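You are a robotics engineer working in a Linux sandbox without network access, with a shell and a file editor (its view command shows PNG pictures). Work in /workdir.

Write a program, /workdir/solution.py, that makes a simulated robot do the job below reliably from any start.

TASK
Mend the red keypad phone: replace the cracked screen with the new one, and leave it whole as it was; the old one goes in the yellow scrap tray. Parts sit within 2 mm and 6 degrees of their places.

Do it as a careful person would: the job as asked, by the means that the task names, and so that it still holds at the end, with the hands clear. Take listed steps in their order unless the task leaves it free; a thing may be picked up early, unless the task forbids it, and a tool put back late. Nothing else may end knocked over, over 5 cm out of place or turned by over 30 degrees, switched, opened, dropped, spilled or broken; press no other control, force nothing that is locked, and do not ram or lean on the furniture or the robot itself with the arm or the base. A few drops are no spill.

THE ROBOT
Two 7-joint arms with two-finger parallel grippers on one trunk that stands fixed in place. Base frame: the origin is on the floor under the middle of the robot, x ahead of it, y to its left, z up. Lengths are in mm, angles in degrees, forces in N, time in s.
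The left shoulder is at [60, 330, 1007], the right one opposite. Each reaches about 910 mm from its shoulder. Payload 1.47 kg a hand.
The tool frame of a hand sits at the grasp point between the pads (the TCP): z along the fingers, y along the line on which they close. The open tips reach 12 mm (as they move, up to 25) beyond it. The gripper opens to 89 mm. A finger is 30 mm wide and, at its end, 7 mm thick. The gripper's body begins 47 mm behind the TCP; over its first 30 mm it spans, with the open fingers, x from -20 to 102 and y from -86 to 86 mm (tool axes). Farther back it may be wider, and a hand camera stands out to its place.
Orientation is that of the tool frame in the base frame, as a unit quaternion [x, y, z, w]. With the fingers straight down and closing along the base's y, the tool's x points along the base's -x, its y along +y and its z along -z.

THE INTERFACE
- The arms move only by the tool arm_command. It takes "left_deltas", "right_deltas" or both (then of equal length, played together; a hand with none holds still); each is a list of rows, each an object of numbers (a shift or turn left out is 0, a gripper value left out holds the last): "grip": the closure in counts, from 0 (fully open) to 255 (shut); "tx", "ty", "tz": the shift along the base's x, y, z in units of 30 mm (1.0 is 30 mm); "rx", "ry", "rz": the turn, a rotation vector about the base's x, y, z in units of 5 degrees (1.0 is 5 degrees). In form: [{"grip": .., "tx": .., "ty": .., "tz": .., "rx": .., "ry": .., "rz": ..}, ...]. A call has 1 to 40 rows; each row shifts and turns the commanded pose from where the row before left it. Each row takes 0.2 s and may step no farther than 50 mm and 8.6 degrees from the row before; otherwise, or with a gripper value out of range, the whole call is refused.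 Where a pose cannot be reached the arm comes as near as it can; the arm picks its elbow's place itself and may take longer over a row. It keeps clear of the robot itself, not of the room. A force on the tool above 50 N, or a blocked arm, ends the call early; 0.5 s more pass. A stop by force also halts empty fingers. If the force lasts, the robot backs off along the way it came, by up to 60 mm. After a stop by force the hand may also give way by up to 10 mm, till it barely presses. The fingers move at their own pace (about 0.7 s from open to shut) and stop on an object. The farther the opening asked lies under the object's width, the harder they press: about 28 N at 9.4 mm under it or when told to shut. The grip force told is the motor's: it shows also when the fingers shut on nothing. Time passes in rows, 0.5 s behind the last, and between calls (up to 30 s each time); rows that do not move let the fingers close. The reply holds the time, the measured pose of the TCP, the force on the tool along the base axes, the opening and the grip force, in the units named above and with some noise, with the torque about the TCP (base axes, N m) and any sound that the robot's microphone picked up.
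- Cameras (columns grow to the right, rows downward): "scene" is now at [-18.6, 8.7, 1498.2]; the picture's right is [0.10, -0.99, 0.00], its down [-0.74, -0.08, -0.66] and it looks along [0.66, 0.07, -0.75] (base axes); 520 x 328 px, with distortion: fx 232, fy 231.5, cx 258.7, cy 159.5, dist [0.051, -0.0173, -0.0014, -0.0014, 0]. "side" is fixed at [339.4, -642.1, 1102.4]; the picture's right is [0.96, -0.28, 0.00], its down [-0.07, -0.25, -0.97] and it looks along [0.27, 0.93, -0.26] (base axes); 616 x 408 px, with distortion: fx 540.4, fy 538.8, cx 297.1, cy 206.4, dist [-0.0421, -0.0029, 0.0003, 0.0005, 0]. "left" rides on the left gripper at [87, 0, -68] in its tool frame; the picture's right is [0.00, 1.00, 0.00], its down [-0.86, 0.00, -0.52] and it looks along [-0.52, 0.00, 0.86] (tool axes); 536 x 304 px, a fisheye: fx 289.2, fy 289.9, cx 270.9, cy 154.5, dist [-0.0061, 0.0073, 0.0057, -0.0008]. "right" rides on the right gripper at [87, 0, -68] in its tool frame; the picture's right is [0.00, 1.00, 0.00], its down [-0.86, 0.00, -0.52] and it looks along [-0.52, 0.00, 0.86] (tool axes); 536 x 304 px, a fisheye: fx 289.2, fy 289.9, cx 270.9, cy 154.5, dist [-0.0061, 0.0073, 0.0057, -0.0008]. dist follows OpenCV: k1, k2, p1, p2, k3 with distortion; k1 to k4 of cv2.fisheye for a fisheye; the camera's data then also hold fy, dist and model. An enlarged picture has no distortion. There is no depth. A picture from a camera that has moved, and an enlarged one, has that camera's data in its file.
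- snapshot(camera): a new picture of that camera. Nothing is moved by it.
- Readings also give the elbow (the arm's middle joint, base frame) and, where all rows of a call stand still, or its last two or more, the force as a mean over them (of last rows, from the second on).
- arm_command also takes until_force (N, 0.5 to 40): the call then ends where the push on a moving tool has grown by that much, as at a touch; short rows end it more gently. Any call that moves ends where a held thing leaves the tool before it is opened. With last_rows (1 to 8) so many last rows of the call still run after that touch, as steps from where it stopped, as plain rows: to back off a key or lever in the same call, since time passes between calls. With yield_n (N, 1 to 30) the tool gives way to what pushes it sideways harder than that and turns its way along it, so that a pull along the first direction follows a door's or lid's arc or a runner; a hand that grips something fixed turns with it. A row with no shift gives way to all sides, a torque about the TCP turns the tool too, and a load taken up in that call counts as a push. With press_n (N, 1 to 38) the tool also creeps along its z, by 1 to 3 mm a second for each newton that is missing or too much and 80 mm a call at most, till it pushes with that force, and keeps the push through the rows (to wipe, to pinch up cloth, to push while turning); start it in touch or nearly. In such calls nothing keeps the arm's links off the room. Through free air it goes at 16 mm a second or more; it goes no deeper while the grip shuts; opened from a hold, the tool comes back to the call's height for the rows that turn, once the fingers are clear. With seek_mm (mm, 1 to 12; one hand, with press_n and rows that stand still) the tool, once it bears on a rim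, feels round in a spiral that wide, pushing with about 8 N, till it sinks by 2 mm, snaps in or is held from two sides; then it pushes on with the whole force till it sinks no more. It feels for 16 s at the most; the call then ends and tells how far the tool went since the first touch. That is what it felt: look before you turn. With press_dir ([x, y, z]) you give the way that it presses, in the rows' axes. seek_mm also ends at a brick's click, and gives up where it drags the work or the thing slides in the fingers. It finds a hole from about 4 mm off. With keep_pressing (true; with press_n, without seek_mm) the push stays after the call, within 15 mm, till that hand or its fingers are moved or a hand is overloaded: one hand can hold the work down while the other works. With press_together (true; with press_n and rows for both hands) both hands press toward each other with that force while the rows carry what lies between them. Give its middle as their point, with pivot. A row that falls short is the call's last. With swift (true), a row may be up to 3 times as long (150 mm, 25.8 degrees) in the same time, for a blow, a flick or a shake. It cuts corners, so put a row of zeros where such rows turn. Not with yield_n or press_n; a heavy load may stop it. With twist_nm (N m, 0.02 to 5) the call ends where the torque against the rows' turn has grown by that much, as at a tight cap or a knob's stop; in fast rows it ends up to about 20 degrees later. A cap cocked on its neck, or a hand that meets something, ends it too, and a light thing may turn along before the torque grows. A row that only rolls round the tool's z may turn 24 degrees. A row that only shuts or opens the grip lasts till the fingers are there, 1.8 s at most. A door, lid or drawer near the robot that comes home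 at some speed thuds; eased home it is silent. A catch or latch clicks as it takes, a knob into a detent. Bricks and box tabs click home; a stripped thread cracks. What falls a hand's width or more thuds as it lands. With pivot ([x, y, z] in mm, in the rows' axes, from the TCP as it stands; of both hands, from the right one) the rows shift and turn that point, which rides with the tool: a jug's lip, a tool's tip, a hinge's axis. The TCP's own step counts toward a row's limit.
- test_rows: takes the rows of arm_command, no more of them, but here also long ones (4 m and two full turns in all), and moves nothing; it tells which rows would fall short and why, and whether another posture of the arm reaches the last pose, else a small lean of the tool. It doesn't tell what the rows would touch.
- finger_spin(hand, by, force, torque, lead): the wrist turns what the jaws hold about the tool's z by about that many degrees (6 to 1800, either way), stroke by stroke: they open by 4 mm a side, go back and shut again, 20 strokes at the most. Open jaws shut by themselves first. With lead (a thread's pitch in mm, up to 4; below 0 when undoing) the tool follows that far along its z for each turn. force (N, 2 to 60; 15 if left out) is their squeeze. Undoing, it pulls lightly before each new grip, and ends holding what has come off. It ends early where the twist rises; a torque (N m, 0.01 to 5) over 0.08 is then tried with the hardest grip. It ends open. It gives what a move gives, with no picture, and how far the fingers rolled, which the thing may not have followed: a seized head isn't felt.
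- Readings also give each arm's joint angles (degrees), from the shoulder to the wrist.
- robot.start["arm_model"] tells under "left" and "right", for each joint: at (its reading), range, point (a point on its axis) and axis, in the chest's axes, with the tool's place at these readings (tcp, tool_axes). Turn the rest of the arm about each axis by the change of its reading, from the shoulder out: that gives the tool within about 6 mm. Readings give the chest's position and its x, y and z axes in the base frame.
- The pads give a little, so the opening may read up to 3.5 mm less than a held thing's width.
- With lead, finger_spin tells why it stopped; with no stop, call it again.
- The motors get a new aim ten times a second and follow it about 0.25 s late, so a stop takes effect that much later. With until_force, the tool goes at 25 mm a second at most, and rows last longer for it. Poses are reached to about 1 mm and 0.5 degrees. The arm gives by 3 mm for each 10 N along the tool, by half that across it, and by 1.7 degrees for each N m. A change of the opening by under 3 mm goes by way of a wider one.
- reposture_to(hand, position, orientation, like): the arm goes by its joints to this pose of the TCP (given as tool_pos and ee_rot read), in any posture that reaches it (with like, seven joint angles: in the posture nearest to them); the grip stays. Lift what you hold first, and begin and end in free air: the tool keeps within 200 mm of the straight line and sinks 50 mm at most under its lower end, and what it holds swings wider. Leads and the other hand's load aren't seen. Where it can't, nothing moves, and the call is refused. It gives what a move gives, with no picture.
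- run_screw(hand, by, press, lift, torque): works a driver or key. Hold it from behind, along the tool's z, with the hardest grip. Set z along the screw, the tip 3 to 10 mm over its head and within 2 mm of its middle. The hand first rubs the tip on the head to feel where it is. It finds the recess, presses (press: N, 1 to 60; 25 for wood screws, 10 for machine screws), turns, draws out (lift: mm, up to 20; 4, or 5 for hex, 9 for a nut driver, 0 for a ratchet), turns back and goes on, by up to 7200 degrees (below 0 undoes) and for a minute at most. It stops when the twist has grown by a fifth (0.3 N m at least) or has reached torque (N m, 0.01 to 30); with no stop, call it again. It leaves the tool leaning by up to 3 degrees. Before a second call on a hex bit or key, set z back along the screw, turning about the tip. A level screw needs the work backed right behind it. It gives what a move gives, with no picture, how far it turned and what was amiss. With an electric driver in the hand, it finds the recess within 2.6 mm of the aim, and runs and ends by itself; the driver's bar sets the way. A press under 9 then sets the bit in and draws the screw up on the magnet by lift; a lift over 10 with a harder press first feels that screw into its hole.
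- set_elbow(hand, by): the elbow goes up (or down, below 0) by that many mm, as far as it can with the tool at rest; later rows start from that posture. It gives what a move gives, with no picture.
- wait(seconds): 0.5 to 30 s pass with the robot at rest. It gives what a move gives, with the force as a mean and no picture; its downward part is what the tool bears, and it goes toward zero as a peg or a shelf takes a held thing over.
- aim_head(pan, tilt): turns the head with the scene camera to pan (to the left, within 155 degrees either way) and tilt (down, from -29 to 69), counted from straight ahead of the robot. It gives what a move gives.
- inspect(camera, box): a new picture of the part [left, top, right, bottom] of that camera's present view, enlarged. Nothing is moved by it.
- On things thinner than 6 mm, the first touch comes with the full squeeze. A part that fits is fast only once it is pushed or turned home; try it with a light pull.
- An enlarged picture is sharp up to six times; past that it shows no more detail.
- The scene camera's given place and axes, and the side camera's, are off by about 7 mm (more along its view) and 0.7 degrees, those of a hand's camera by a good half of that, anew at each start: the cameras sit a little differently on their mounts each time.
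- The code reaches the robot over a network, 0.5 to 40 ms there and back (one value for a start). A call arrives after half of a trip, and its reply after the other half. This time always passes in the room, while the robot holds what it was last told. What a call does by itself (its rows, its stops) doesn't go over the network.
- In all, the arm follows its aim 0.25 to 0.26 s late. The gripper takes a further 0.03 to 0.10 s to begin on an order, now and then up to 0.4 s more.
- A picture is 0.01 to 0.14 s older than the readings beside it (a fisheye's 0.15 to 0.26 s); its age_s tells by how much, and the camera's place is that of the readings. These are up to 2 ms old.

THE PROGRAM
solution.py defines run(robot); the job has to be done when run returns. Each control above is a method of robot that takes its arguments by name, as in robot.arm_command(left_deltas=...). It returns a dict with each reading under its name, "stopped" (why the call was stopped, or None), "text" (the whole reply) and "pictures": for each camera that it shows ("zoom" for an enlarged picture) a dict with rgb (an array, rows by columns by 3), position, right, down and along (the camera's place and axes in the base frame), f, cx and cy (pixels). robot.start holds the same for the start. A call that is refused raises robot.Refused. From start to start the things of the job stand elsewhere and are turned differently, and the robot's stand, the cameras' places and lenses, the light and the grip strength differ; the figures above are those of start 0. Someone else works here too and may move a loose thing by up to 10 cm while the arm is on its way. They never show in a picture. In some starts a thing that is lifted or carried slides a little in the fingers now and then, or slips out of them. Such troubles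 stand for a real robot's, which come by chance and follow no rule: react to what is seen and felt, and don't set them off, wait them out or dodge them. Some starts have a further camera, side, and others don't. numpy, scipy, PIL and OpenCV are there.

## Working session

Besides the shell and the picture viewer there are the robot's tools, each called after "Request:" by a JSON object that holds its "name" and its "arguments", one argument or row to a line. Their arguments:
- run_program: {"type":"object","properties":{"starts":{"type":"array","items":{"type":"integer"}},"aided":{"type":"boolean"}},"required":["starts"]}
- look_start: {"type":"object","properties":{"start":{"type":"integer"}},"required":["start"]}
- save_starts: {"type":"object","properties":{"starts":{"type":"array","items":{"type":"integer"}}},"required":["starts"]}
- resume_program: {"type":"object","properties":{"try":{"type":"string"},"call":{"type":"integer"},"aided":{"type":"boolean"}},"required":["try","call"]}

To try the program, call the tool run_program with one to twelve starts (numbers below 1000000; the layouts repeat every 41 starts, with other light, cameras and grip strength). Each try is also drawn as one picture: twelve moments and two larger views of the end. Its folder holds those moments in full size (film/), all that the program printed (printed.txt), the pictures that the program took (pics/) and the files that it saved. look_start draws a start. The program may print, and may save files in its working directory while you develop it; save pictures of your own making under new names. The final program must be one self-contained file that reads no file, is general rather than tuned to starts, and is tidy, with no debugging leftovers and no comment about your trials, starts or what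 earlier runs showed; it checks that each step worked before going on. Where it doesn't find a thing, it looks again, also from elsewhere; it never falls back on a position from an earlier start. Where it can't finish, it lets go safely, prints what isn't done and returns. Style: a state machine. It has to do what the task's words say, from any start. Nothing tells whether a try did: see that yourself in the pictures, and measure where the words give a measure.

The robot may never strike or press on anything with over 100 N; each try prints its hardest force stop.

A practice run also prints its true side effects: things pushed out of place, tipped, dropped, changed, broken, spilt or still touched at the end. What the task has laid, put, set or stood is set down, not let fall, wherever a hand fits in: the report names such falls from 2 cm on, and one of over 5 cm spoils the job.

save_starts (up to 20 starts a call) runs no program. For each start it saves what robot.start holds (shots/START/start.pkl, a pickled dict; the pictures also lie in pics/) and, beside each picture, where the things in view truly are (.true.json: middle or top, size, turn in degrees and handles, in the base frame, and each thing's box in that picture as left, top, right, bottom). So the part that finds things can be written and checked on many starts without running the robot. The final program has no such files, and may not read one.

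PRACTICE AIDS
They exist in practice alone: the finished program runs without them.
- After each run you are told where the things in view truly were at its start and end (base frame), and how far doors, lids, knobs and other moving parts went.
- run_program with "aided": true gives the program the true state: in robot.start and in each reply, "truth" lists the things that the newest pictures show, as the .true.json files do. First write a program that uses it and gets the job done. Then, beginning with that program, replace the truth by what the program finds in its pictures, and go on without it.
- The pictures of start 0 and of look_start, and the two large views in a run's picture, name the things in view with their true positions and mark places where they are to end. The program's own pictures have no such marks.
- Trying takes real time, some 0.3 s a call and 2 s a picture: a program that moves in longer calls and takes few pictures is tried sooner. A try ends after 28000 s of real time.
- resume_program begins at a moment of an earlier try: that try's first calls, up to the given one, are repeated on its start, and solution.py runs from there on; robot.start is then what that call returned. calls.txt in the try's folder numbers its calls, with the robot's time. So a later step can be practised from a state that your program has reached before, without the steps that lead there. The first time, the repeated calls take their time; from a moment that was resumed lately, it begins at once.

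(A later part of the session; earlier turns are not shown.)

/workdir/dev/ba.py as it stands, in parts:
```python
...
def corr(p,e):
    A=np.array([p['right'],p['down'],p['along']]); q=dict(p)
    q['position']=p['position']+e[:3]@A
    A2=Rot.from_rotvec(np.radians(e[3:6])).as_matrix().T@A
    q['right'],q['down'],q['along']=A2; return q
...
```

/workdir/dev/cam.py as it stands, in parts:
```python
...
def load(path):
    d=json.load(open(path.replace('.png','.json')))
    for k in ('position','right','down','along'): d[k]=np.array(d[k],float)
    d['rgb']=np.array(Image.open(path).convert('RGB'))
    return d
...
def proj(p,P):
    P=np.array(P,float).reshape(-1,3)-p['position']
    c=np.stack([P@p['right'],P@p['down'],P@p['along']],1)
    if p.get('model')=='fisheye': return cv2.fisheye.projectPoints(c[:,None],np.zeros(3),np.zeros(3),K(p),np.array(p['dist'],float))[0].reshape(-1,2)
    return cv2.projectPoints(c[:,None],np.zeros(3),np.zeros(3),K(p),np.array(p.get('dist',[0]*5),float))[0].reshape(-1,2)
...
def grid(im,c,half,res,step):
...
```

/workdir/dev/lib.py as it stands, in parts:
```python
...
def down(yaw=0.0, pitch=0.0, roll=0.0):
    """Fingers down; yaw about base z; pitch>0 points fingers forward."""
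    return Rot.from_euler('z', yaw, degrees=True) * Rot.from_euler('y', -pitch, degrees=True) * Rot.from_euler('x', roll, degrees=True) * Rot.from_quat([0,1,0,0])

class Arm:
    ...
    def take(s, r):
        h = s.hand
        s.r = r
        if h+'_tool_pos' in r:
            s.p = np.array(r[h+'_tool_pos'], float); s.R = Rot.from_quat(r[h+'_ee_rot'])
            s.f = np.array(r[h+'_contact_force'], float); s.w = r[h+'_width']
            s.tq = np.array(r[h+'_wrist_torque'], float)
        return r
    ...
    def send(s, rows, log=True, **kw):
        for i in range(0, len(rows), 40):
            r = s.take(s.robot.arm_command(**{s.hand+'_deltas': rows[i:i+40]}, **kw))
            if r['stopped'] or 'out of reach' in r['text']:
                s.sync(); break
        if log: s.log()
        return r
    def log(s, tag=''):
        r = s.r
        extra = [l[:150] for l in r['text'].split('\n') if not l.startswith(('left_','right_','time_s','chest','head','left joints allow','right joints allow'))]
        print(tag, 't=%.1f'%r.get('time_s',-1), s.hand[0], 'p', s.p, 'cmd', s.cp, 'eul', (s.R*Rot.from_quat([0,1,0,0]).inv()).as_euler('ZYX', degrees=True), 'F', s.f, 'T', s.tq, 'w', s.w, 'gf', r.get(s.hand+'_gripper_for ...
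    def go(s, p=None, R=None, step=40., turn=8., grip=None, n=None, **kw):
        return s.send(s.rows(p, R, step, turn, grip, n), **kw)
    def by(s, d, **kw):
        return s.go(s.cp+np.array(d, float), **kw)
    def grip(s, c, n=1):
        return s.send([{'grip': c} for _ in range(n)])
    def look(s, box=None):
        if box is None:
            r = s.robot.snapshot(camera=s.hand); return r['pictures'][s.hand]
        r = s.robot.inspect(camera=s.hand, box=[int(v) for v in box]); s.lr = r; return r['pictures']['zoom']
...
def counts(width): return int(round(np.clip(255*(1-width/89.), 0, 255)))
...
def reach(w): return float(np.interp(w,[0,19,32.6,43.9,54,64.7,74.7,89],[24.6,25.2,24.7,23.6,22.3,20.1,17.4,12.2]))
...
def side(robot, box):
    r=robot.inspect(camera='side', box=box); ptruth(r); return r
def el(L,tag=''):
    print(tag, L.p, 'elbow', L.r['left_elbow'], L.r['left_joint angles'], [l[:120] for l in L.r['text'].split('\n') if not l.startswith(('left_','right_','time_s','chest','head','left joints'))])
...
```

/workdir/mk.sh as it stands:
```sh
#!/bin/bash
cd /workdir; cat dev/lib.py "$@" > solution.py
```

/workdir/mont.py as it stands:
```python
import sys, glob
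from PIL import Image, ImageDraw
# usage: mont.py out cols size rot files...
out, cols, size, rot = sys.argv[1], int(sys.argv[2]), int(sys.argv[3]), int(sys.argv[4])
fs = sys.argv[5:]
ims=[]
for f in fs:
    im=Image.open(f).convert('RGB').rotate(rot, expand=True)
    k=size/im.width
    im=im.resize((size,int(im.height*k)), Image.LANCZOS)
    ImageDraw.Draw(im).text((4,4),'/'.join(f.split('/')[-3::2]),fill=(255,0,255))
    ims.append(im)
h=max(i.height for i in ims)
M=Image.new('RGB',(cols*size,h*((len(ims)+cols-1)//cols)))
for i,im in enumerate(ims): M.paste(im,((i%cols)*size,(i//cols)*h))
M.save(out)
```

View /workdir/pics/m.png

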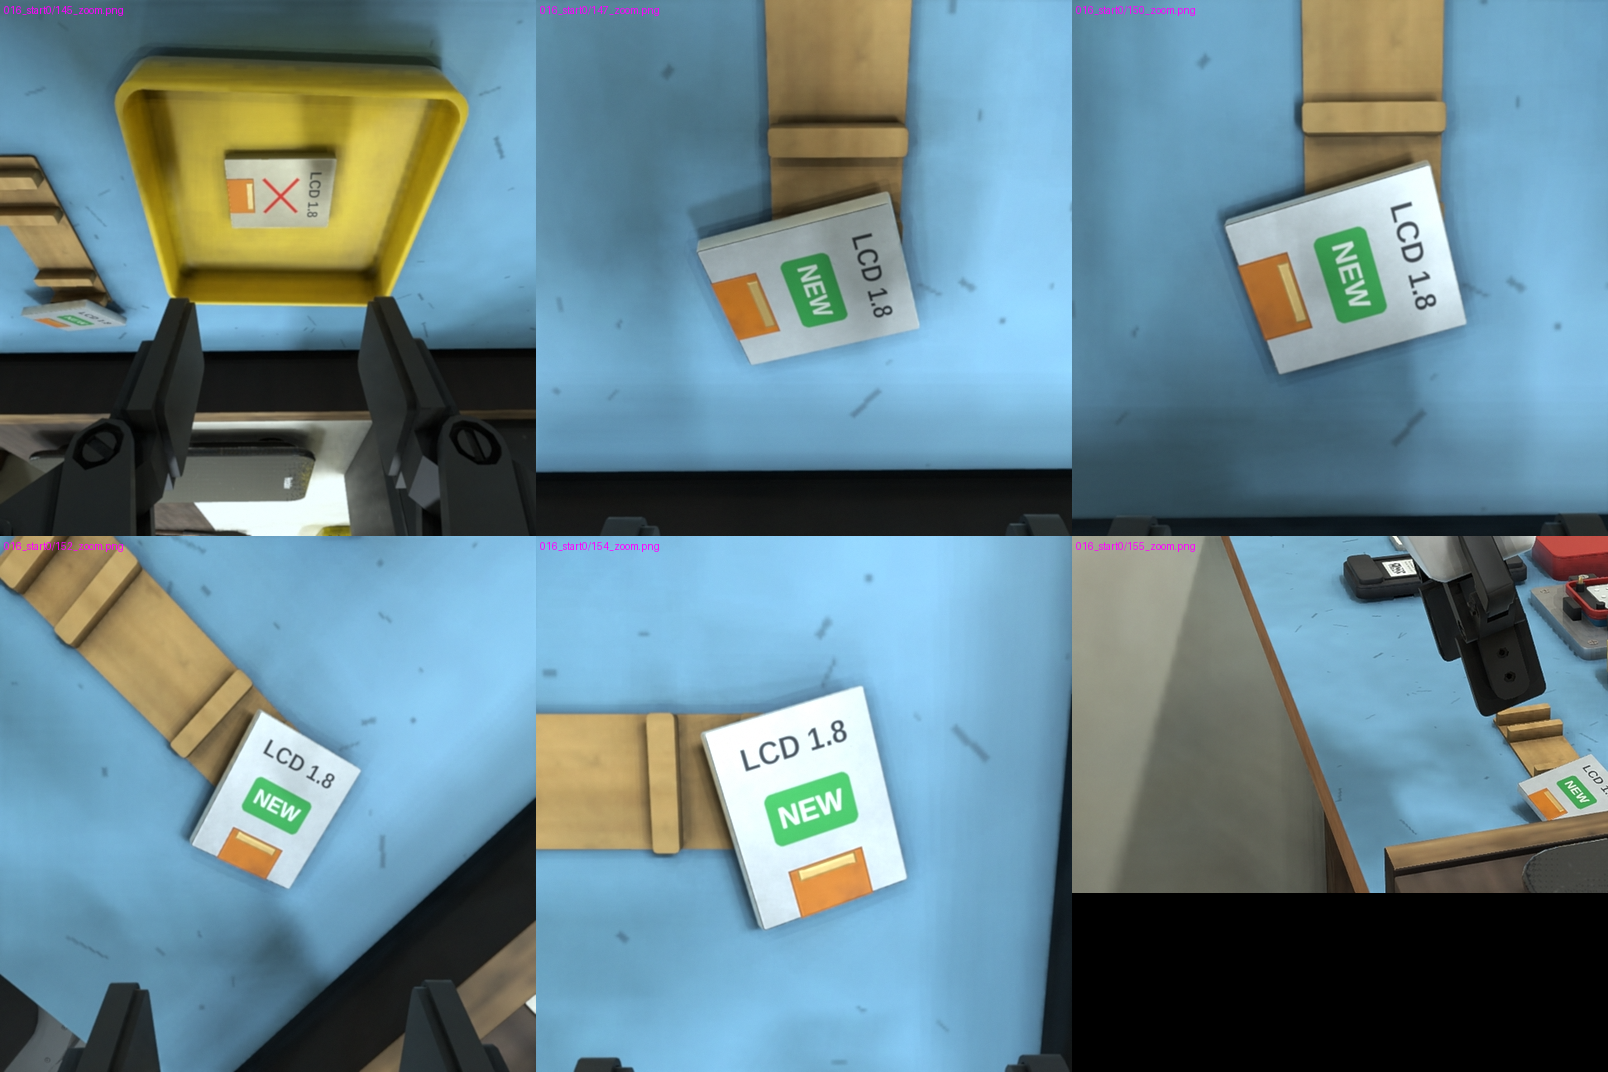

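```bash
cd /workdir && python3 - <<'EOF'
import pickle, json, glob, numpy as np
np.set_printoptions(precision=1, suppress=True, linewidth=160)
d=pickle.load(open('shots/0/start.pkl','rb'))
print(d.keys())
m=d['arm_model']['left']
print(json.dumps(m)[:2500])
for s in range(20):
    d=pickle.load(open(f'shots/{s}/start.pkl','rb'))
    things={}
    for f in glob.glob(f'shots/{s}/pics/*.true.json'):
        for t in json.load(open(f))['things']:
            if 'centre' in t: things[t['name']]=t
    g=lambda n:(things[n]['centre'],things[n].get('yaw'),things[n].get('tilt')) if n in things else None
    print(s,d['chest position'],g('red battery cover'),g('new screen'),g('yellow scrap tray'))
EOF
```

```text
dict_keys(['stopped', 'text', 'time_s', 'left_tool_pos', 'left_ee_rot', 'left_contact_force', 'left_wrist_torque', 'left_width', 'left_gripper_force', 'left_joint angles', 'left_elbow', 'right_tool_pos', 'right_ee_rot', 'right_contact_force', 'right_wrist_torque', 'right_width', 'right_gripper_force', 'right_joint angles', 'right_elbow', 'chest position', 'chest axes', 'head pan, tilt', 'pictures', 'arm_model'])
{"at": [20.63, -27.2, -5.36, 129.15, -2.5, 77.96, -163.63], "range": [[-175.0, 175.0], [-116.0, 118.0], [-175.0, 175.0], [-3.0, 181.0], [-175.0, 175.0], [-95.0, 178.0], [-175.0, 175.0]], "point": [[60.0, 330.0, 0.0], [60.0, 330.0, 0.0], [-65.3, 377.2, 260.6], [-20.1, 365.4, 284.5], [317.7, 269.6, 288.8], [317.7, 269.6, 288.8], [390.6, 248.2, 191.8]], "axis": [[0.0, 0.0, -1.0], [0.3524, 0.9359, 0.0], [0.4278, -0.1611, -0.8894], [0.273, 0.9611, -0.0427], [-0.9383, 0.2759, 0.2086], [0.2821, 0.9594, 0.0], [0.0001, 0.0, 1.0]], "slides": [false, false, false, false, false, false, false], "tcp": [390.6, 248.2, 42.0], "tool_axes": [[-1.0, 0.0002, 0.0001], [0.0002, 1.0, 0.0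], [-0.0001, 0.0, -1.0]]}
0 [0.1, -0.0, 1007.1] ([700.0, 160.0, 768.0], -90.0, 0) ([560.0, -54.0, 749.0], -73.0, 17) ([681.0, 33.0, 752.0], 88.0, 0)
1 [-0.0, -0.1, 1007.0] ([700.0, 160.0, 768.0], -90.0, 0) ([520.0, 83.0, 742.0], -126.0, 0) None
2 [-0.1, 0.1, 1007.1] ([600.0, 260.0, 768.0], -90.0, 0) ([439.0, 136.0, 749.0], -97.0, 16) ([620.0, 95.0, 752.0], -90.0, 0)
3 [0.1, -0.0, 1007.0] ([700.0, 260.0, 768.0], -90.0, 0) ([561.0, 122.0, 751.0], -97.0, 0) ([699.0, 103.0, 752.0], -173.0, 0)
4 [-0.1, 0.1, 1007.2] ([700.0, 160.0, 768.0], -90.0, 0) ([578.0, -51.0, 749.0], -91.0, 23) ([719.0, 31.0, 752.0], -54.0, 0)
5 [0.0, 0.0, 1007.1] ([550.0, 160.0, 768.0], -90.0, 0) ([391.0, 103.0, 742.0], -98.0, 0) ([557.0, 18.0, 752.0], -164.0, 0)
6 [0.2, 0.2, 1006.9] ([700.0, 210.0, 768.0], -90.0, 0) ([612.0, 94.0, 742.0], -100.0, 0) ([720.0, 45.0, 752.0], -90.0, 0)
7 [0.0, -0.1, 1006.9] ([700.0, 160.0, 768.0], -90.0, 0) ([535.0, -19.0, 748.0], -91.0, 14) ([720.0, -5.0, 752.0], -90.0, 0)
8 [0.1, 0.1, 1007.0] ([700.0, 210.0, 768.0], -90.0, 0) ([520.0, 178.0, 742.0], -118.0, 0) ([720.0, 45.0, 752.0], -90.0, 0)
9 [0.1, -0.1, 1007.1] ([600.0, 160.0, 768.0], -90.0, 0) ([433.0, 145.0, 742.0], -87.0, 0) ([620.0, -5.0, 752.0], -90.0, 0)
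10 [0.0, -0.2, 1006.9] ([650.0, 210.0, 768.0], -90.0, 0) ([531.0, 169.0, 742.0], -104.0, 0) ([612.0, 31.0, 752.0], 91.0, 0)
11 [-0.1, -0.0, 1006.9] ([700.0, 210.0, 768.0], -90.0, 0) ([579.0, 150.0, 742.0], -56.0, 0) None
12 [0.1, 0.1, 1006.7] ([750.0, 260.0, 768.0], -90.0, 0) ([676.0, 29.0, 742.0], -91.0, 0) ([739.0, 151.0, 752.0], 91.0, 0)
13 [-0.0, -0.1, 1007.3] ([550.0, 160.0, 768.0], -90.0, 0) ([415.0, 112.0, 742.0], -93.0, 0) ([543.0, 33.0, 752.0], -158.0, 0)
14 [-0.0, -0.1, 1007.1] ([650.0, 160.0, 768.0], -90.0, 0) ([494.0, 115.0, 742.0], -72.0, 0) ([614.0, 28.0, 752.0], -1.0, 0)
15 [0.0, -0.2, 1006.9] ([600.0, 260.0, 768.0], -90.0, 0) ([438.0, 223.0, 742.0], -85.0, 0) ([571.0, 123.0, 752.0], 93.0, 0)
16 [-0.1, 0.1, 1007.0] ([650.0, 160.0, 768.0], -90.0, 0) ([503.0, 33.0, 751.0], -122.0, 0) ([656.0, 42.0, 752.0], 83.0, 0)
17 [0.0, -0.2, 1007.1] ([700.0, 160.0, 768.0], -90.0, 0) ([620.0, -57.0, 742.0], -95.0, 0) ([720.0, -5.0, 752.0], -90.0, 0)
18 [0.2, -0.0, 1007.2] ([700.0, 160.0, 768.0], -90.0, 0) ([553.0, 102.0, 742.0], -64.0, 0) ([720.0, -5.0, 752.0], -90.0, 0)
19 [-0.1, 0.0, 1007.0] ([600.0, 160.0, 768.0], -90.0, 0) ([446.0, 127.0, 742.0], -78.0, 0) ([568.0, 27.0, 752.0], -179.0, 0)
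```

```bash
cd /workdir && cat > t.py <<'EOF'
import sys; sys.path.insert(0,'dev')
from cam import *
from ba import corr
from scipy.spatial.transform import Rotation as Rot
from scipy.optimize import least_squares
e=np.load('e0b.npy'); b=np.array([-1.03,1.28,0.26])
def L(f):
    p=load(f); p['position']=p['position']-b; return corr(p,e)
ps=[L('runs/016_start0/pics/%d_zoom.png'%k) for k in (147,150,152,154)]
# corners: (+x,+y),(+x,-y),(-x,-y),(-x,+y)
obs=[[(891-536,206),(919-536,328),(751-536,364),(698-536,251)],[(1429-1072,166),(1466-1072,323),(1279-1072,374),(1225-1072,224)],[(259,712-536),(360,770-536),(290,888-536),(191,843-536)],[(705-536,733-536),(862-536,687-536),(907-536,879-536),(764-536,929-536)]]
X=np.array([[22,18,0],[22,-18,0],[-22,-18,0],[-22,18,0.]])
def f(x): return np.concatenate([(proj(p,Rot.from_rotvec(x[3:6]).apply(X*[x[6],x[7],1])+x[:3])-o).ravel() for p,o in zip(ps,obs)])
r=least_squares(f,[560,-54,751,0,0,0.3,1,1]); print(r.x, np.sqrt(np.mean(r.fun**2)), Rot.from_rotvec(r.x[3:6]).as_euler('ZYX',degrees=True)); x=r.x
R=Rot.from_rotvec(x[3:6]); res=12
u,v=np.meshgrid(np.arange(26,-26,-1/res),np.arange(22,-22,-1/res),indexing='ij')
ims=[]
for p in (ps[1],ps[3]):
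    uv=proj(p,R.apply(np.stack([u,v,0*u],-1).reshape(-1,3))+x[:3]).reshape(*u.shape,2).astype(np.float32)
    im=cv2.remap(p['rgb'],uv[...,0],uv[...,1],cv2.INTER_CUBIC); ims.append(grid(im,None,(26,22),res,2))
Image.fromarray(np.hstack(ims)).resize((528*3,624*3//2)).save('pics/m.png')
EOF
python3 t.py
```

```text
[559.61 -54.34 751.93   0.3   -0.04   0.28   0.98   0.98] 1.659810740032205 [15.19 -4.8  16.49]
```

View /workdir/pics/m.png

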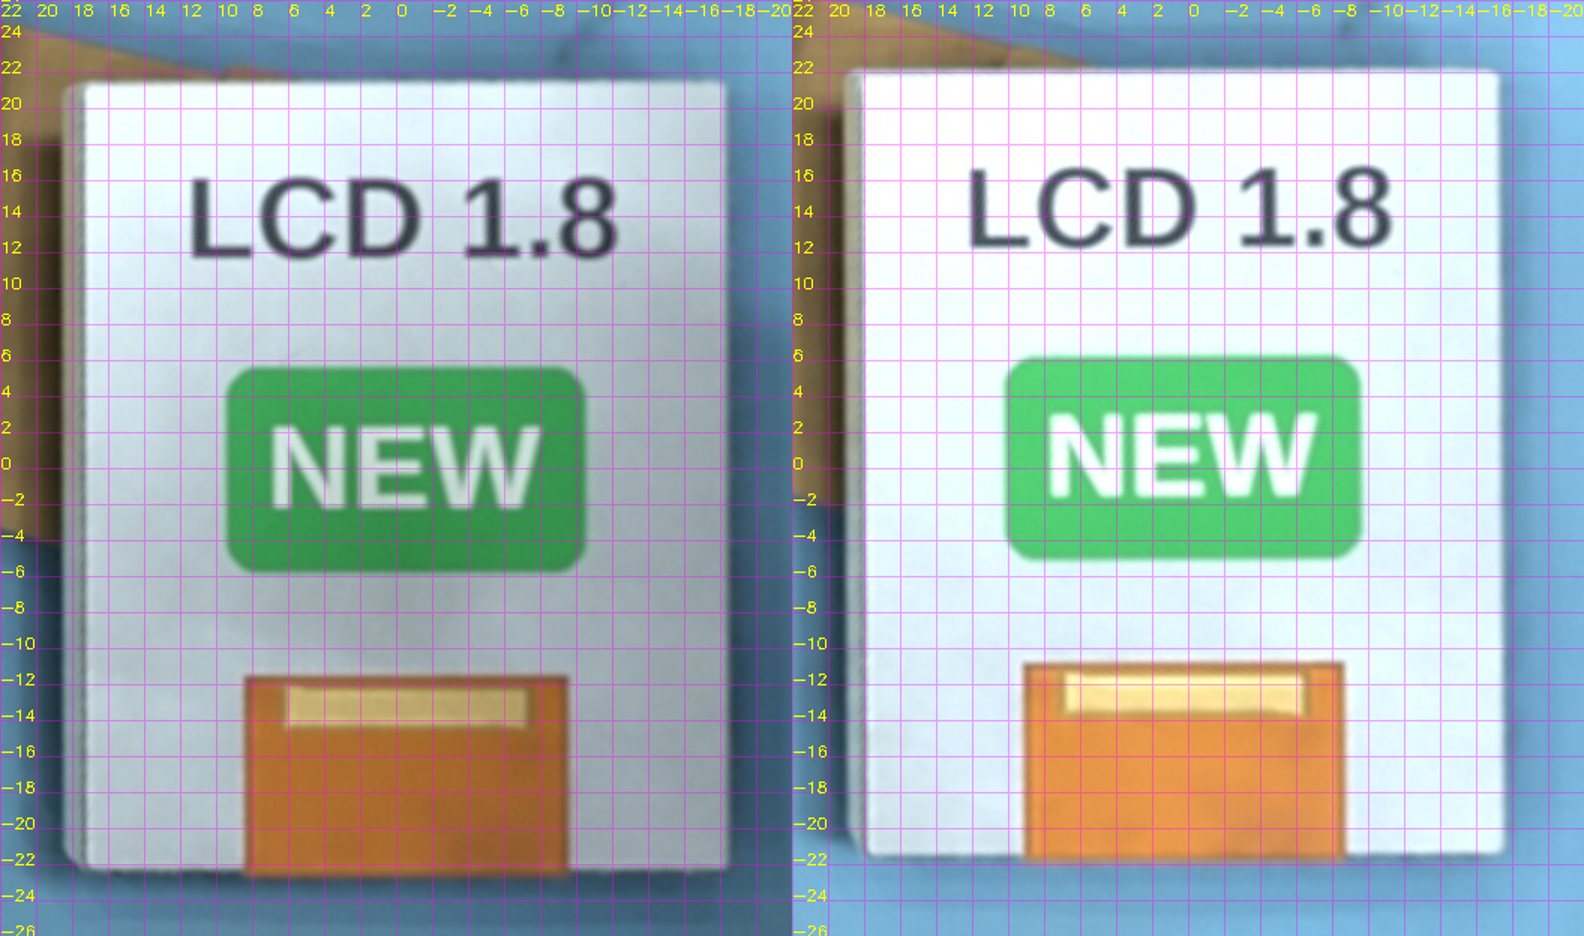

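```bash
cd /workdir && cat > dev/e1.py <<'EOF'
def run(robot):
    P = np.array([699.7,160,0.])
    L = Arm(robot,'left')
    G=down(270,15)
    RS=Rot.from_euler('ZYX',[16,-4.8,16.5],degrees=True); S=np.array([559.6,-54.3,751.9])
    def tcp(c,R,w): return np.array(c,float)-R.apply([15,0,reach(w)])
    def corner(): return L.p+L.R.apply([15,0,reach(L.w)])-P
    R=RS*G
    c=S+RS.apply([0,8,-4.0])
    L.go(tcp(c+[0,0,40],R,44),R,grip=counts(54)); el(L)
    L.go(tcp(c+[0,0,10],R,44),step=10)
    L.go(tcp(c,R,44),step=1,until_force=2.5)
    side(robot,[230,280,370,380])
    L.grip(counts(34),1)
    L.by([0,0,30],step=10)
    L.look([170,90,370,290])
    L.go(tcp([560,160,790],G,44),G); el(L)
    L.go(tcp(P+[23,8,785],G,44),G); el(L)
    L.go(tcp(P+[23,8,765],G,44),step=10)
    L.look([170,90,370,290]); side(robot,[325,230,415,295])
    L.by([0,0,-12], step=1, until_force=3); print('corner',corner())
    L.by([0,0,1]); 
    L.grip(counts(50),1)
    L.by([0,0,20], step=5)
    L.look([170,90,370,290]); side(robot,[325,215,415,295])
    # board
    R=down(180)
    L.by([0,0,40])
    B=P+[15,190.5,0]
    L.go(B+[0,0,820],R,grip=counts(54)); el(L)
    L.look([100,0,436,304])
    L.go(B+[0,0,770],step=15)
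    L.by([0,0,-12], step=1, until_force=3); print('tip',L.p[2]-reach(L.w))
    L.by([0,0,1.5])
    L.grip(counts(36),1); print('tip',L.p[2]-reach(L.w))
    L.look([100,0,436,304])
    L.by([0,0,40],step=10)
    L.look([100,0,436,304])
    side(robot,[280,190,400,290])
EOF
./mk.sh dev/e1.py
```

```text
(no output)
```

Request:
{"name": "resume_program", "arguments": {
  "try": "016_start0",
  "call": 120,
  "aided": true
}}

```text
start 0: the program ran to its end; ended at 157 s after 29 calls; force stops 0; side effects: none; picture: runs/017_start0/film.png
truly, at the start (base frame, mm): new screen middle [560.0, -54.0, 749.0], turned -73.0 degrees; red front shell middle [700.0, 160.0, 760.0], turned -90.0 degrees; red battery cover middle [700.0, 160.0, 768.0], turned -90.0 degrees; yellow scrap tray top [681.0, 33.0, 744.0], turned 88.0 degrees; kitchen scale middle [600.0, -250.0, 787.0], turned -90.0 degrees; kitchen scale tare button middle [514.0, -305.0, 797.0], slid to -0.0 (shut 0.0, open 2.0); yellow scrap tray middle [681.0, 33.0, 752.0], turned 88.0 degrees
truly, at the end (base frame, mm): new screen middle [635.0, -89.0, 742.0], turned -95.0 degrees; green keypad board middle [715.0, 351.0, 743.0], turned -90.0 degrees; small white battery middle [590.0, 345.0, 743.0], turned -90.0 degrees; red front shell middle [700.0, 160.0, 760.0], turned -90.0 degrees; black inner frame middle [575.0, 264.0, 748.0], turned -90.0 degrees; red battery cover middle [715.0, 265.0, 749.0], turned -90.0 degrees; cracked screen middle [681.0, 35.0, 746.0], turned -90.0 degrees; yellow scrap tray top [682.0, 32.0, 744.0], turned 88.0 degrees; yellow scrap tray middle [682.0, 32.0, 752.0], turned 88.0 degrees; phone leaflet middle [985.0, 157.0, 873.0], turned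 -80.0 degrees; kitchen scale tare button middle [514.0, -305.0, 797.0], slid to -0.0 (shut 0.0, open 2.0); kitchen scale middle [600.0, -250.0, 787.0], turned -90.0 degrees
truly, parts that move: kitchen scale tare button slides from 0 (shut) to 2 (open) mm: -0 at the start, -0 to -0 on the way, -0 at the end; bottom left small parts cabinet drawer slides from 0 (shut) to 125 (open) mm: 0 at the start, 0 to 0 on the way, 0 at the end; third left small parts cabinet drawer slides from 0 (shut) to 125 (open) mm: 0 at the start, 0 to 0 on the way, 0 at the end; second left small parts cabinet drawer slides from 0 (shut) to 125 (open) mm: 0 at the start, 0 to 0 on the way, 0 at the end; bottom second small parts cabinet drawer slides from 0 (shut) to 125 (open) mm: 0 at the start, 0 to 0 on the way, 0 at the end; top left drawer slides from 0 (shut) to 280 (open) mm: 0 at the start, 0 to 0 on the way, 0 at the end; third second small parts cabinet drawer slides from 0 (shut) to 125 (open) mm: 0 at the start, 0 to 0 on the way, 0 at the end; lower left drawer slides from 0 (shut) to 280 (open) mm: 0 at the start, 0 to 0 on the way, 0 at the end
 T [0.02 0.02 0.  ] w 49.8 gf 0.2 
   T new screen [635.0, -89.0, 742.0] [36.0, 44.0, 5.0] -95.0 0 [740.0, 745.0]
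   T green keypad board [715.0, 351.0, 743.0] [44.0, 110.0, 5.0] -90.0 0 [740.0, 745.0]
   T small white battery [590.0, 345.0, 743.0] [34.0, 52.0, 6.0] -90.0 0 [740.0, 746.0]
   T red front shell [700.0, 160.0, 760.0] [54.0, 120.0, 11.0] -90.0 0 [754.0, 766.0]
   T black inner frame [575.0, 264.0, 748.0] [54.0, 120.0, 16.0] -90.0 0 [740.0, 756.0]
   T red battery cover [715.0, 265.0, 749.0] [59.0, 125.0, 19.0] -90.0 0 [740.0, 759.0]
   T cracked screen [681.0, 35.0, 746.0] [36.0, 44.0, 5.0] -90.0 0 [744.0, 749.0]
 t=146.0 l p [719.8 159.6 842.8] cmd [720.  158.  844.8] eul [-89.91 -15.37  -0.09] F [-0.3  0.5  0.2] T [-0.02  0.02 -0.02] w 49.8 gf 0.1 
 t=149.6 l p [714.6 350.8 819.1] cmd [714.7 350.5 820. ] eul [179.77   0.34  -0.12] F [-0.2  0.  -0.2] T [-0.01  0.   -0.04] w 53.9 gf 0.1 
 [714.6 350.8 819.1] elbow [306.0, 294.1, 1174.1] [12.5, 47.1, -21.0, 75.7, 17.5, 60.0, -11.2] []
 t=151.0 l p [714.9 350.6 769.4] cmd [714.7 350.5 770. ] eul [179.77   0.34  -0.12] F [ 0.2 -0.1  0.2] T [ 0.03 -0.04  0.02] w 53.9 gf 0.1 
 t=153.6 l p [714.6 350.5 762.3] cmd [714.6 350.5 762.3] eul [179.77   0.34  -0.12] F [-0.5  0.4  0.3] T [0.01 0.06 0.01] w 53.9 gf 0.6 ["stopped in row 10 (left hand): the force on the tool changed by as much as was asked; the commanded pose now lies on the row's line, as far along as t"]
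tip 739.9871287128713
 t=154.3 l p [714.3 351.6 763.2] cmd [714.6 350.5 763.8] eul [179.77   0.34  -0.12] F [ 0.8 -0.8 -0.1] T [0.05 0.03 0.01] w 53.9 gf 0.0 
 t=155.4 l p [715.  351.5 765.6] cmd [714.6 350.5 763.8] eul [179.77   0.34  -0.12] F [0.3 0.3 3.6] T [-0.02  0.    0.06] w 36.0 gf 0.2 
tip 741.2309734513275
 t=156.8 l p [714.  350.2 803.6] cmd [714.6 350.5 803.8] eul [179.77   0.34  -0.12] F [-0.3  0.1  0.1] T [ 0.02 -0.03 -0.01] w 36.0 gf 0.0 
   T new screen [635.0, -89.0, 742.0] [36.0, 44.0, 5.0] -95.0 0 [740.0, 745.0]
   T green keypad board [715.0, 351.0, 743.0] [44.0, 110.0, 5.0] -90.0 0 [740.0, 745.0]
   T small white battery [590.0, 345.0, 743.0] [34.0, 52.0, 6.0] -90.0 0 [740.0, 746.0]
   T red front shell [700.0, 160.0, 760.0] [54.0, 120.0, 11.0] -90.0 0 [754.0, 766.0]
   T black inner frame [575.0, 264.0, 748.0] [54.0, 120.0, 16.0] -90.0 0 [740.0, 756.0]
   T red battery cover [715.0, 265.0, 749.0] [59.0, 125.0, 19.0] -90.0 0 [740.0, 759.0]
   T cracked screen [681.0, 35.0, 746.0] [36.0, 44.0, 5.0] -90.0 0 [744.0, 749.0]
```

```bash
cd /workdir && python3 mont.py pics/m.png 4 450 0 runs/017_start0/pics/*_zoom.png; grep -v '   T [^n]' runs/017_start0/printed.txt | cut -c1-260 | head -24;  tail -30 runs/017_start0/calls.txt | tr '\n' ';'
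```

```text
 t=127.1 l p [557.2 -62.6 812.5] cmd [559.74 -61.34 813.45] eul [-74.18   1.09   4.49] F [-0.8  0.5  0.9] T [-0.03  0.   -0.02] w 54.0 gf 0.0 
 [557.2 -62.6 812.5] elbow [186.3, 126.4, 1177.9] [65.6, 45.9, -34.9, 85.5, 24.5, 55.1, 131.5] []
 t=128.3 l p [557.6 -62.1 782.1] cmd [559.74 -61.34 783.45] eul [-74.18   1.09   4.49] F [-0.8  0.3  0.1] T [-0.03 -0.02  0.02] w 54.0 gf 0.0 
 t=130.8 l p [557.  -62.4 771.4] cmd [559.74 -61.34 773.45] eul [-74.17   1.26   4.51] F [ 0.  -0.6  0.2] T [0.04 0.01 0.01] w 54.0 gf 0.1 
   T new screen [635.0, -89.0, 742.0] [36.0, 44.0, 5.0] -95.0 0 [740.0, 745.0]
 t=132.0 l p [557.3 -62.2 771.9] cmd [559.74 -61.34 773.45] eul [-74.18   1.09   4.49] F [-0.5  0.4  1. ] T [0.01 0.02 0.01] w 33.8 gf 0.1 
 t=133.1 l p [556.4 -63.  802.6] cmd [559.74 -61.34 803.45] eul [-74.17   1.26   4.51] F [ 0.3 -0.1 -0.1] T [-0.01 -0.03 -0.01] w 33.8 gf 0.0 
 t=135.6 l p [556.9 150.2 816.4] cmd [560.   151.62 816.67] eul [-90.01 -15.03   0.08] F [ 0.7 -0.5 -0.2] T [ 0.    0.01 -0.03] w 33.8 gf 0.0 
 [556.9 150.2 816.4] elbow [196.5, 239.0, 1256.1] [43.4, 23.9, -29.7, 116.7, 38.6, 44.5, 77.9] []
 t=137.9 l p [718.1 158.  811. ] cmd [722.7  159.62 811.67] eul [-89.99 -15.36  -0.08] F [-0.7 -0.5  0.6] T [ 0.02 -0.03  0.01] w 33.8 gf 0.1 
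 [718.1 158.  811. ] elbow [305.1, 235.5, 1146.0] [26.5, 53.1, -26.6, 69.2, 40.8, 64.4, 80.9] []
 t=138.8 l p [718.5 158.6 791.5] cmd [722.7  159.62 791.67] eul [-89.91 -15.37  -0.09] F [-0.1  0.3  0.8] T [ 0.    0.   -0.02] w 33.8 gf 0.1 
   T new screen [635.0, -89.0, 742.0] [36.0, 44.0, 5.0] -95.0 0 [740.0, 745.0]
 t=141.5 l p [720.  158.  783.8] cmd [720.  158.  783.8] eul [-89.91 -15.37  -0.09] F [-0.2  0.   0.9] T [ 0.01 -0.01  0.  ] w 33.8 gf 0.1 ["stopped in row 11 (left hand): the force on the tool changed by as much as was asked; the commanded pose now lies on th
corner [ 20.25   5.95 756.12]
 t=142.2 l p [719.6 159.1 784.8] cmd [720.  158.  784.8] eul [-89.91 -15.37  -0.09] F [-0.2  0.3 -0.2] T [-0.02  0.    0.04] w 33.8 gf 0.1 
 t=143.1 l p [719.7 158.9 784.9] cmd [720.  158.  784.8] eul [-89.91 -15.37  -0.09] F [0.4 0.2 0.7] T [-0.01 -0.05 -0.02] w 49.8 gf 0.2 
 t=144.4 l p [719.8 159.  805. ] cmd [720.  158.  804.8] eul [-89.91 -15.37  -0.09] F [ 0.6 -0.6 -0.3] T [0.02 0.02 0.  ] w 49.8 gf 0.2 
   T new screen [635.0, -89.0, 742.0] [36.0, 44.0, 5.0] -95.0 0 [740.0, 745.0]
 t=146.0 l p [719.8 159.6 842.8] cmd [720.  158.  844.8] eul [-89.91 -15.37  -0.09] F [-0.3  0.5  0.2] T [-0.02  0.02 -0.02] w 49.8 gf 0.1 
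 t=149.6 l p [714.6 350.8 819.1] cmd [714.7 350.5 820. ] eul [179.77   0.34  -0.12] F [-0.2  0.  -0.2] T [-0.01  0.   -0.04] w 53.9 gf 0.1 
 [714.6 350.8 819.1] elbow [306.0, 294.1, 1174.1] [12.5, 47.1, -21.0, 75.7, 17.5, 60.0, -11.2] []
 t=151.0 l p [714.9 350.6 769.4] cmd [714.7 350.5 770. ] eul [179.77   0.34  -0.12] F [ 0.2 -0.1  0.2] T [ 0.03 -0.04  0.02] w 53.9 gf 0.1 
 t=153.6 l p [714.6 350.5 762.3] cmd [714.6 350.5 762.3] eul [179.77   0.34  -0.12] F [-0.5  0.4  0.3] T [0.01 0.06 0.01] w 53.9 gf 0.6 ["stopped in row 10 (left hand): the force on the tool changed by as much as was asked; the commanded pose now lies on the r
120 125.2 s arm_command;121 127.1 s arm_command;122 128.3 s arm_command;123 130.8 s arm_command;124 130.9 s inspect;125 132.0 s arm_command;126 133.1 s arm_command;127 133.1 s inspect;128 135.6 s arm_command;129 137.9 s arm_command;130 138.8 s arm_command;131 138.8 s inspect;132 138.9 s inspect;133 141.5 s arm_command;134 142.2 s arm_command;135 143.1 s arm_command;136 144.4 s arm_command;137 144.4 s inspect;138 144.5 s inspect;139 146.0 s arm_command;140 149.6 s arm_command;141 149.7 s inspect;142 151.0 s arm_command;143 153.6 s arm_command;144 154.3 s arm_command;145 155.4 s arm_command;146 155.4 s inspect;147 156.8 s arm_command;148 156.8 s inspect;149 156.8 s inspect;
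```

View /workdir/pics/m.png

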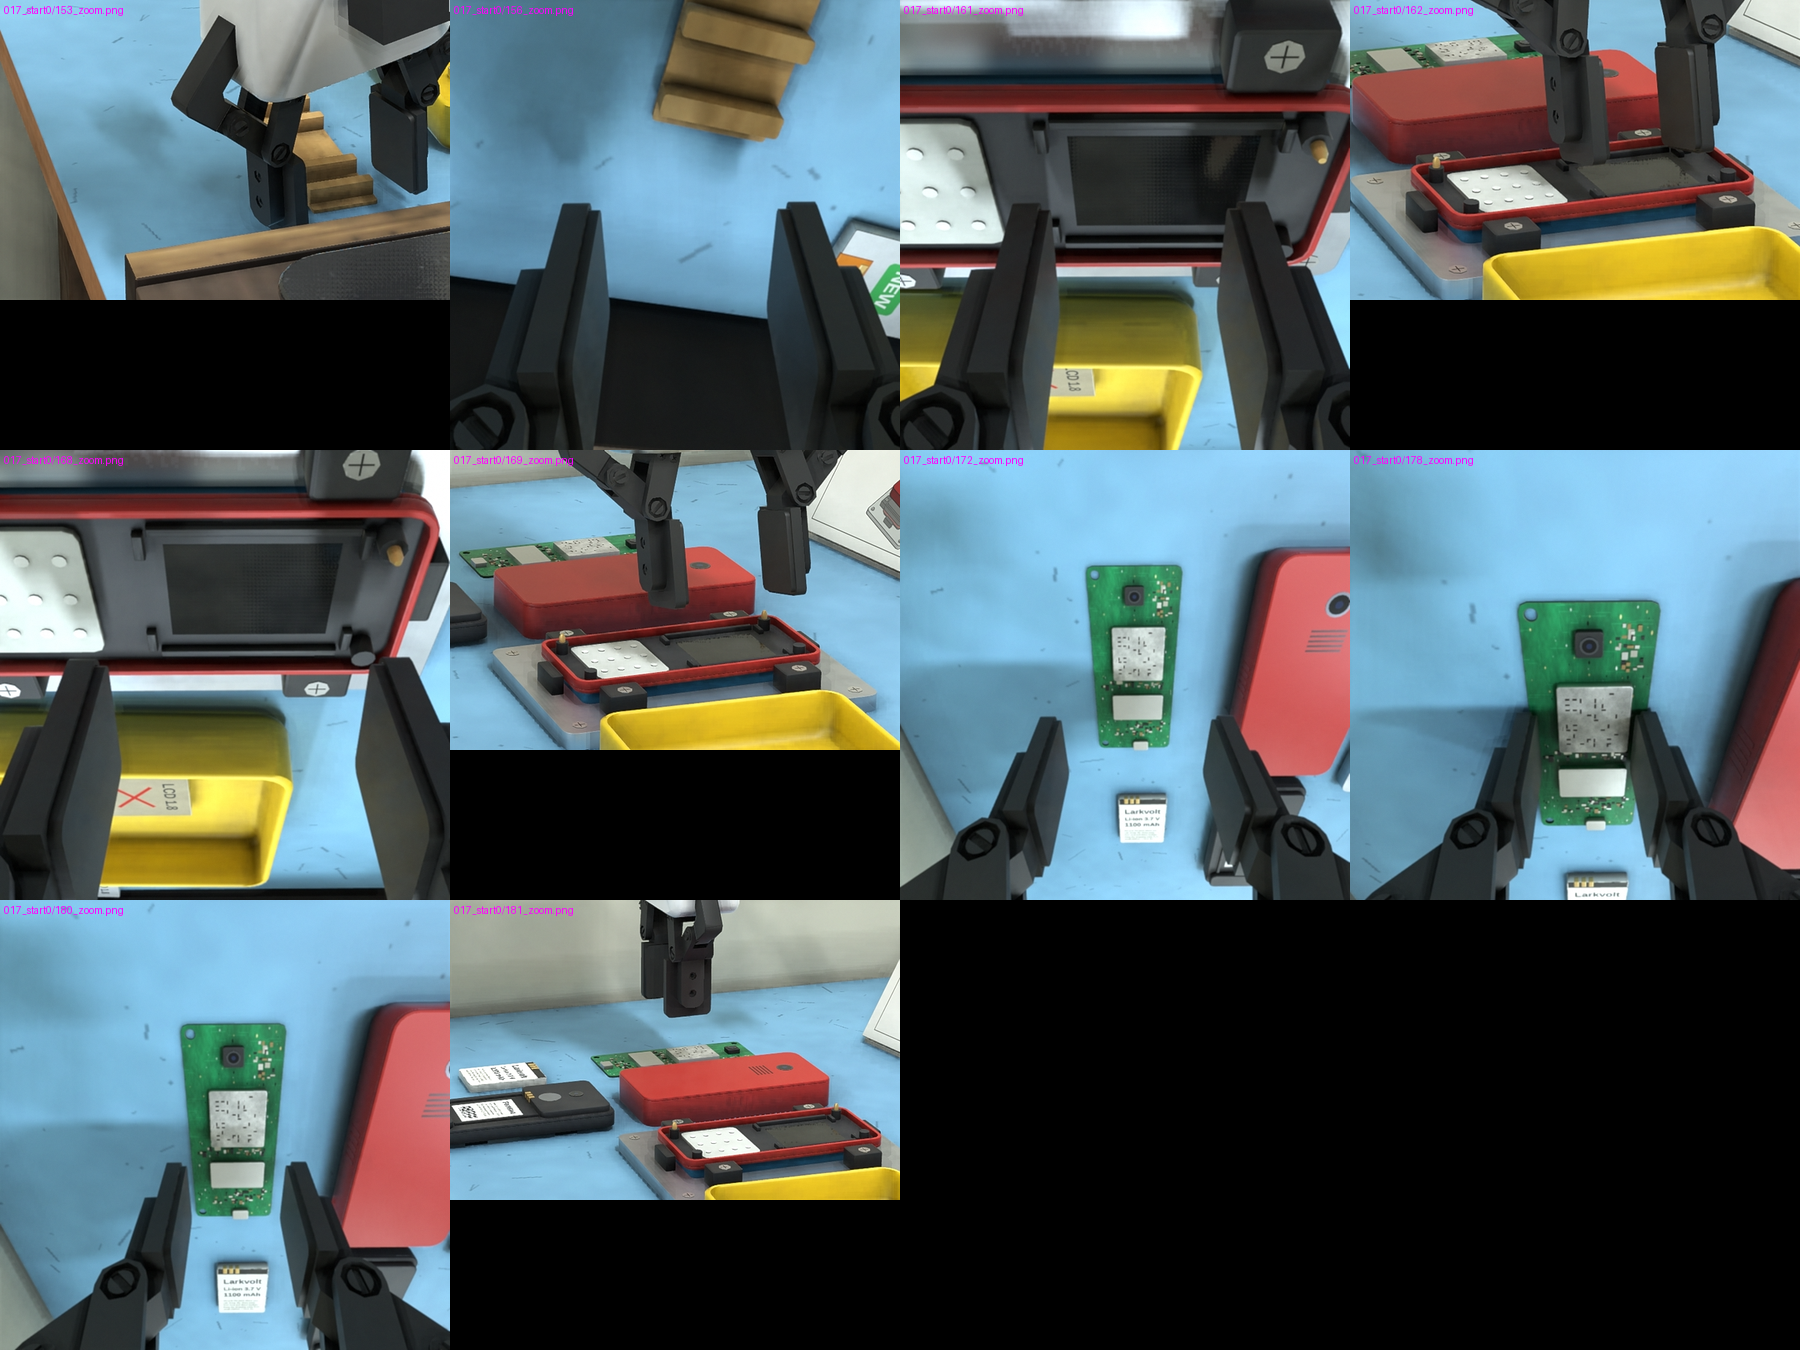

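```bash
cd /workdir && cat >> dev/lib.py <<'EOF'
def touch(L, depth=15, f=3): 
    L.by([0,0,-depth], step=1, until_force=f, log=False)
def tipz(L): return L.p[2]-reach(L.w)
EOF
cat > dev/e1.py <<'EOF'
def run(robot):
    L = Arm(robot,'left')
    B=np.array([714.7,350.6,0])
    def attempt(w0,w1,press,tag):
        L.go(B+[0,0,772],grip=counts(w0+4),log=False); L.send([{'grip':counts(w0)}],log=False)
        touch(L); z=tipz(L)
        L.by([0,0,-press],log=False); L.log('pressed')
        L.grip(counts(w1)); print(tag,'touch',z,'tip',tipz(L))
        L.by([0,0,15],step=3)
        r=side(robot,[280,200,360,260])
        if L.r['left_gripper_force']>2:
            L.send([{'grip':counts(w1-5)}]); touch(L,20); print(' down',tipz(L))
        L.send([{'grip':counts(w0+4)}],log=False)
    attempt(47,42,0,'gentle')
    attempt(47,41,1.5,'press')
    attempt(47,36,2.5,'presshard')
    attempt(36,18,-0.7,'can')
EOF
sed -i 's/^SHOW=.*/SHOW=("board",)/' dev/lib.py; ./mk.sh dev/e1.py
```

```text
(no output)
```

Request:
{"name": "resume_program", "arguments": {
  "try": "017_start0",
  "call": 143,
  "aided": true
}}

```text
start 0: the program ran to its end; ended at 194 s after 34 calls; force stops 0; side effects: none; picture: runs/018_start0/film.png
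truly, at the start (base frame, mm): new screen middle [560.0, -54.0, 749.0], turned -73.0 degrees; red front shell middle [700.0, 160.0, 760.0], turned -90.0 degrees; red battery cover middle [700.0, 160.0, 768.0], turned -90.0 degrees; yellow scrap tray top [681.0, 33.0, 744.0], turned 88.0 degrees; kitchen scale middle [600.0, -250.0, 787.0], turned -90.0 degrees; kitchen scale tare button middle [514.0, -305.0, 797.0], slid to -0.0 (shut 0.0, open 2.0); yellow scrap tray middle [681.0, 33.0, 752.0], turned 88.0 degrees
truly, at the end (base frame, mm): new screen middle [635.0, -89.0, 742.0], turned -95.0 degrees; green keypad board middle [713.0, 352.0, 743.0], turned -90.0 degrees; small white battery middle [590.0, 345.0, 743.0], turned -90.0 degrees; red front shell middle [700.0, 160.0, 760.0], turned -90.0 degrees; black inner frame middle [575.0, 264.0, 748.0], turned -90.0 degrees; red battery cover middle [715.0, 265.0, 749.0], turned -90.0 degrees; cracked screen middle [681.0, 35.0, 746.0], turned -90.0 degrees; yellow scrap tray top [682.0, 32.0, 744.0], turned 88.0 degrees; yellow scrap tray middle [682.0, 32.0, 752.0], turned 88.0 degrees; phone leaflet middle [985.0, 157.0, 873.0], turned -80.0 degrees; kitchen scale tare button middle [514.0, -305.0, 797.0], slid to -0.0 (shut 0.0, open 2.0); kitchen scale middle [600.0, -250.0, 787.0], turned -90.0 degrees
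truly, parts that move: kitchen scale tare button slides from 0 (shut) to 2 (open) mm: -0 at the start, -0 to -0 on the way, -0 at the end; third left small parts cabinet drawer slides from 0 (shut) to 125 (open) mm: 0 at the start, 0 to 0 on the way, 0 at the end; bottom left small parts cabinet drawer slides from 0 (shut) to 125 (open) mm: 0 at the start, 0 to 0 on the way, 0 at the end; second left small parts cabinet drawer slides from 0 (shut) to 125 (open) mm: 0 at the start, 0 to 0 on the way, 0 at the end; top left drawer slides from 0 (shut) to 280 (open) mm: 0 at the start, 0 to 0 on the way, 0 at the end; third second small parts cabinet drawer slides from 0 (shut) to 125 (open) mm: 0 at the start, 0 to 0 on the way, 0 at the end; bottom second small parts cabinet drawer slides from 0 (shut) to 125 (open) mm: 0 at the start, 0 to 0 on the way, 0 at the end; lower left drawer slides from 0 (shut) to 280 (open) mm: 0 at the start, 0 to 0 on the way, 0 at the end
pressed t=159.9 l p [714.8 351.1 763.1] cmd [714.9 351.  763.1] eul [179.77   0.23  -0.  ] F [ 0.5 -0.5 -0.1] T [0.02 0.04 0.01] w 47.0 gf 0.0 
 t=160.8 l p [714.9 350.9 764.3] cmd [714.9 351.  763.1] eul [179.77   0.23  -0.  ] F [-0.1 -0.5  3.2] T [0.01 0.01 0.  ] w 42.4 gf 0.0 
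gentle touch 739.8990099009901 tip 740.5539823008849
 t=162.3 l p [715.4 351.  778.1] cmd [714.9 351.  778.1] eul [179.77   0.23  -0.  ] F [-0.3  0.2  0.1] T [ 0.01 -0.01 -0.01] w 42.4 gf 0.0 
   T green keypad board [715.0, 351.0, 743.0] [44.0, 110.0, 5.0] -90.0 0 [740.0, 745.0]
pressed t=168.6 l p [714.6 350.9 763.4] cmd [714.4 350.9 761.9] eul [179.77   0.23  -0.  ] F [-0.3 -1.   3.5] T [-0.02  0.07  0.  ] w 47.4 gf 0.4 
 t=169.5 l p [715.6 350.7 764.9] cmd [714.4 350.9 761.9] eul [179.77   0.34  -0.  ] F [-1.7 -0.8  4.2] T [ 0.    0.08 -0.01] w 41.0 gf 0.7 
press touch 740.2504950495049 tip 741.0176991150443
 t=171.0 l p [715.2 350.7 776.5] cmd [714.4 350.9 776.9] eul [179.77   0.23  -0.  ] F [-1.   0.7  0.1] T [ 0.01 -0.02  0.  ] w 40.3 gf 0.0 
   T green keypad board [714.0, 351.0, 743.0] [44.0, 110.0, 5.0] -90.0 0 [740.0, 745.0]
pressed t=177.3 l p [716.2 350.3 763.4] cmd [715.2 350.3 760.8] eul [179.77   0.11  -0.  ] F [-3.  -0.3  5.8] T [0.03 0.13 0.  ] w 47.7 gf 0.6 
 t=178.2 l p [717.8 350.6 765.8] cmd [715.2 350.3 760.8] eul [179.77   0.34  -0.  ] F [-0.5 -0.3  7.8] T [ 0.05  0.08 -0.01] w 35.5 gf 0.3 
presshard touch 740.1504950495049 tip 741.3823008849557
 t=179.7 l p [715.3 350.4 775. ] cmd [715.2 350.3 775.8] eul [179.77   0.11  -0.  ] F [0.1 0.3 0.2] T [-0.03 -0.02 -0.02] w 35.5 gf 0.1 
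   T green keypad board [713.0, 350.0, 743.0] [44.0, 110.0, 5.0] -90.0 0 [740.0, 745.0]
pressed t=185.4 l p [713.6 350.6 766.8] cmd [714.9 350.4 766.6] eul [179.77   0.11  -0.  ] F [-0.2 -1.   0.2] T [-0.05  0.    0.05] w 35.6 gf 0.0 
 t=186.3 l p [714.1 350.6 767.2] cmd [714.9 350.4 766.6] eul [179.77   0.11  -0.11] F [-0.5 -0.4  2.1] T [0.06 0.13 0.  ] w 25.9 gf 19.5 
can touch 741.4920353982301 tip 742.2536764705883
 t=187.8 l p [714.5 350.6 781.1] cmd [714.9 350.4 781.6] eul [179.77   0.11  -0.  ] F [-0.3  0.6 -0.1] T [ 0.   -0.02  0.02] w 25.9 gf 19.7 
   T green keypad board [713.0, 353.0, 757.0] [44.0, 110.0, 5.0] -90.0 0 [754.0, 759.0]
 t=189.1 l p [714.5 350.7 781.1] cmd [714.9 350.4 781.6] eul [179.77   0.11  -0.  ] F [-0.1  0.   0. ] T [0.01 0.01 0.01] w 25.9 gf 27.6 
 down 742.3536764705882
```

```bash
cd /workdir && cat > dev/e1.py <<'EOF'
def run(robot):
    L = Arm(robot,'left')
    L.send([{'grip':counts(40)}],log=False)
    L.by([0,0,80],log=False)
    rng=np.random.default_rng(0)
    for k in range(8):
        T=np.array([rng.uniform(520,730),rng.uniform(100,300),850.]); R=down(180) if k%2==0 else down(270,15)
        L.go(T,R,log=False)
        out=[]
        gain=[1,1,0.6,0.6][k%4]
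        off=np.zeros(3); ro=np.zeros(3)
        for i in range(8):
            e=L.p-T; out.append('(%.1f %.1f %.1f)'%tuple(e))
            if i>0 or k>=4: off-=gain*e
            T=T-[0,0,3]
            L.go(T+off,R,n=2,log=False)
        print(k,gain,' '.join(out), np.degrees((L.R*R.inv()).as_rotvec()), 'off',off)
        p=L.p.copy(); L.take(robot.wait(seconds=0.5)); print('    wait',L.p-p)
EOF
./mk.sh dev/e1.py
```

```text
(no output)
```

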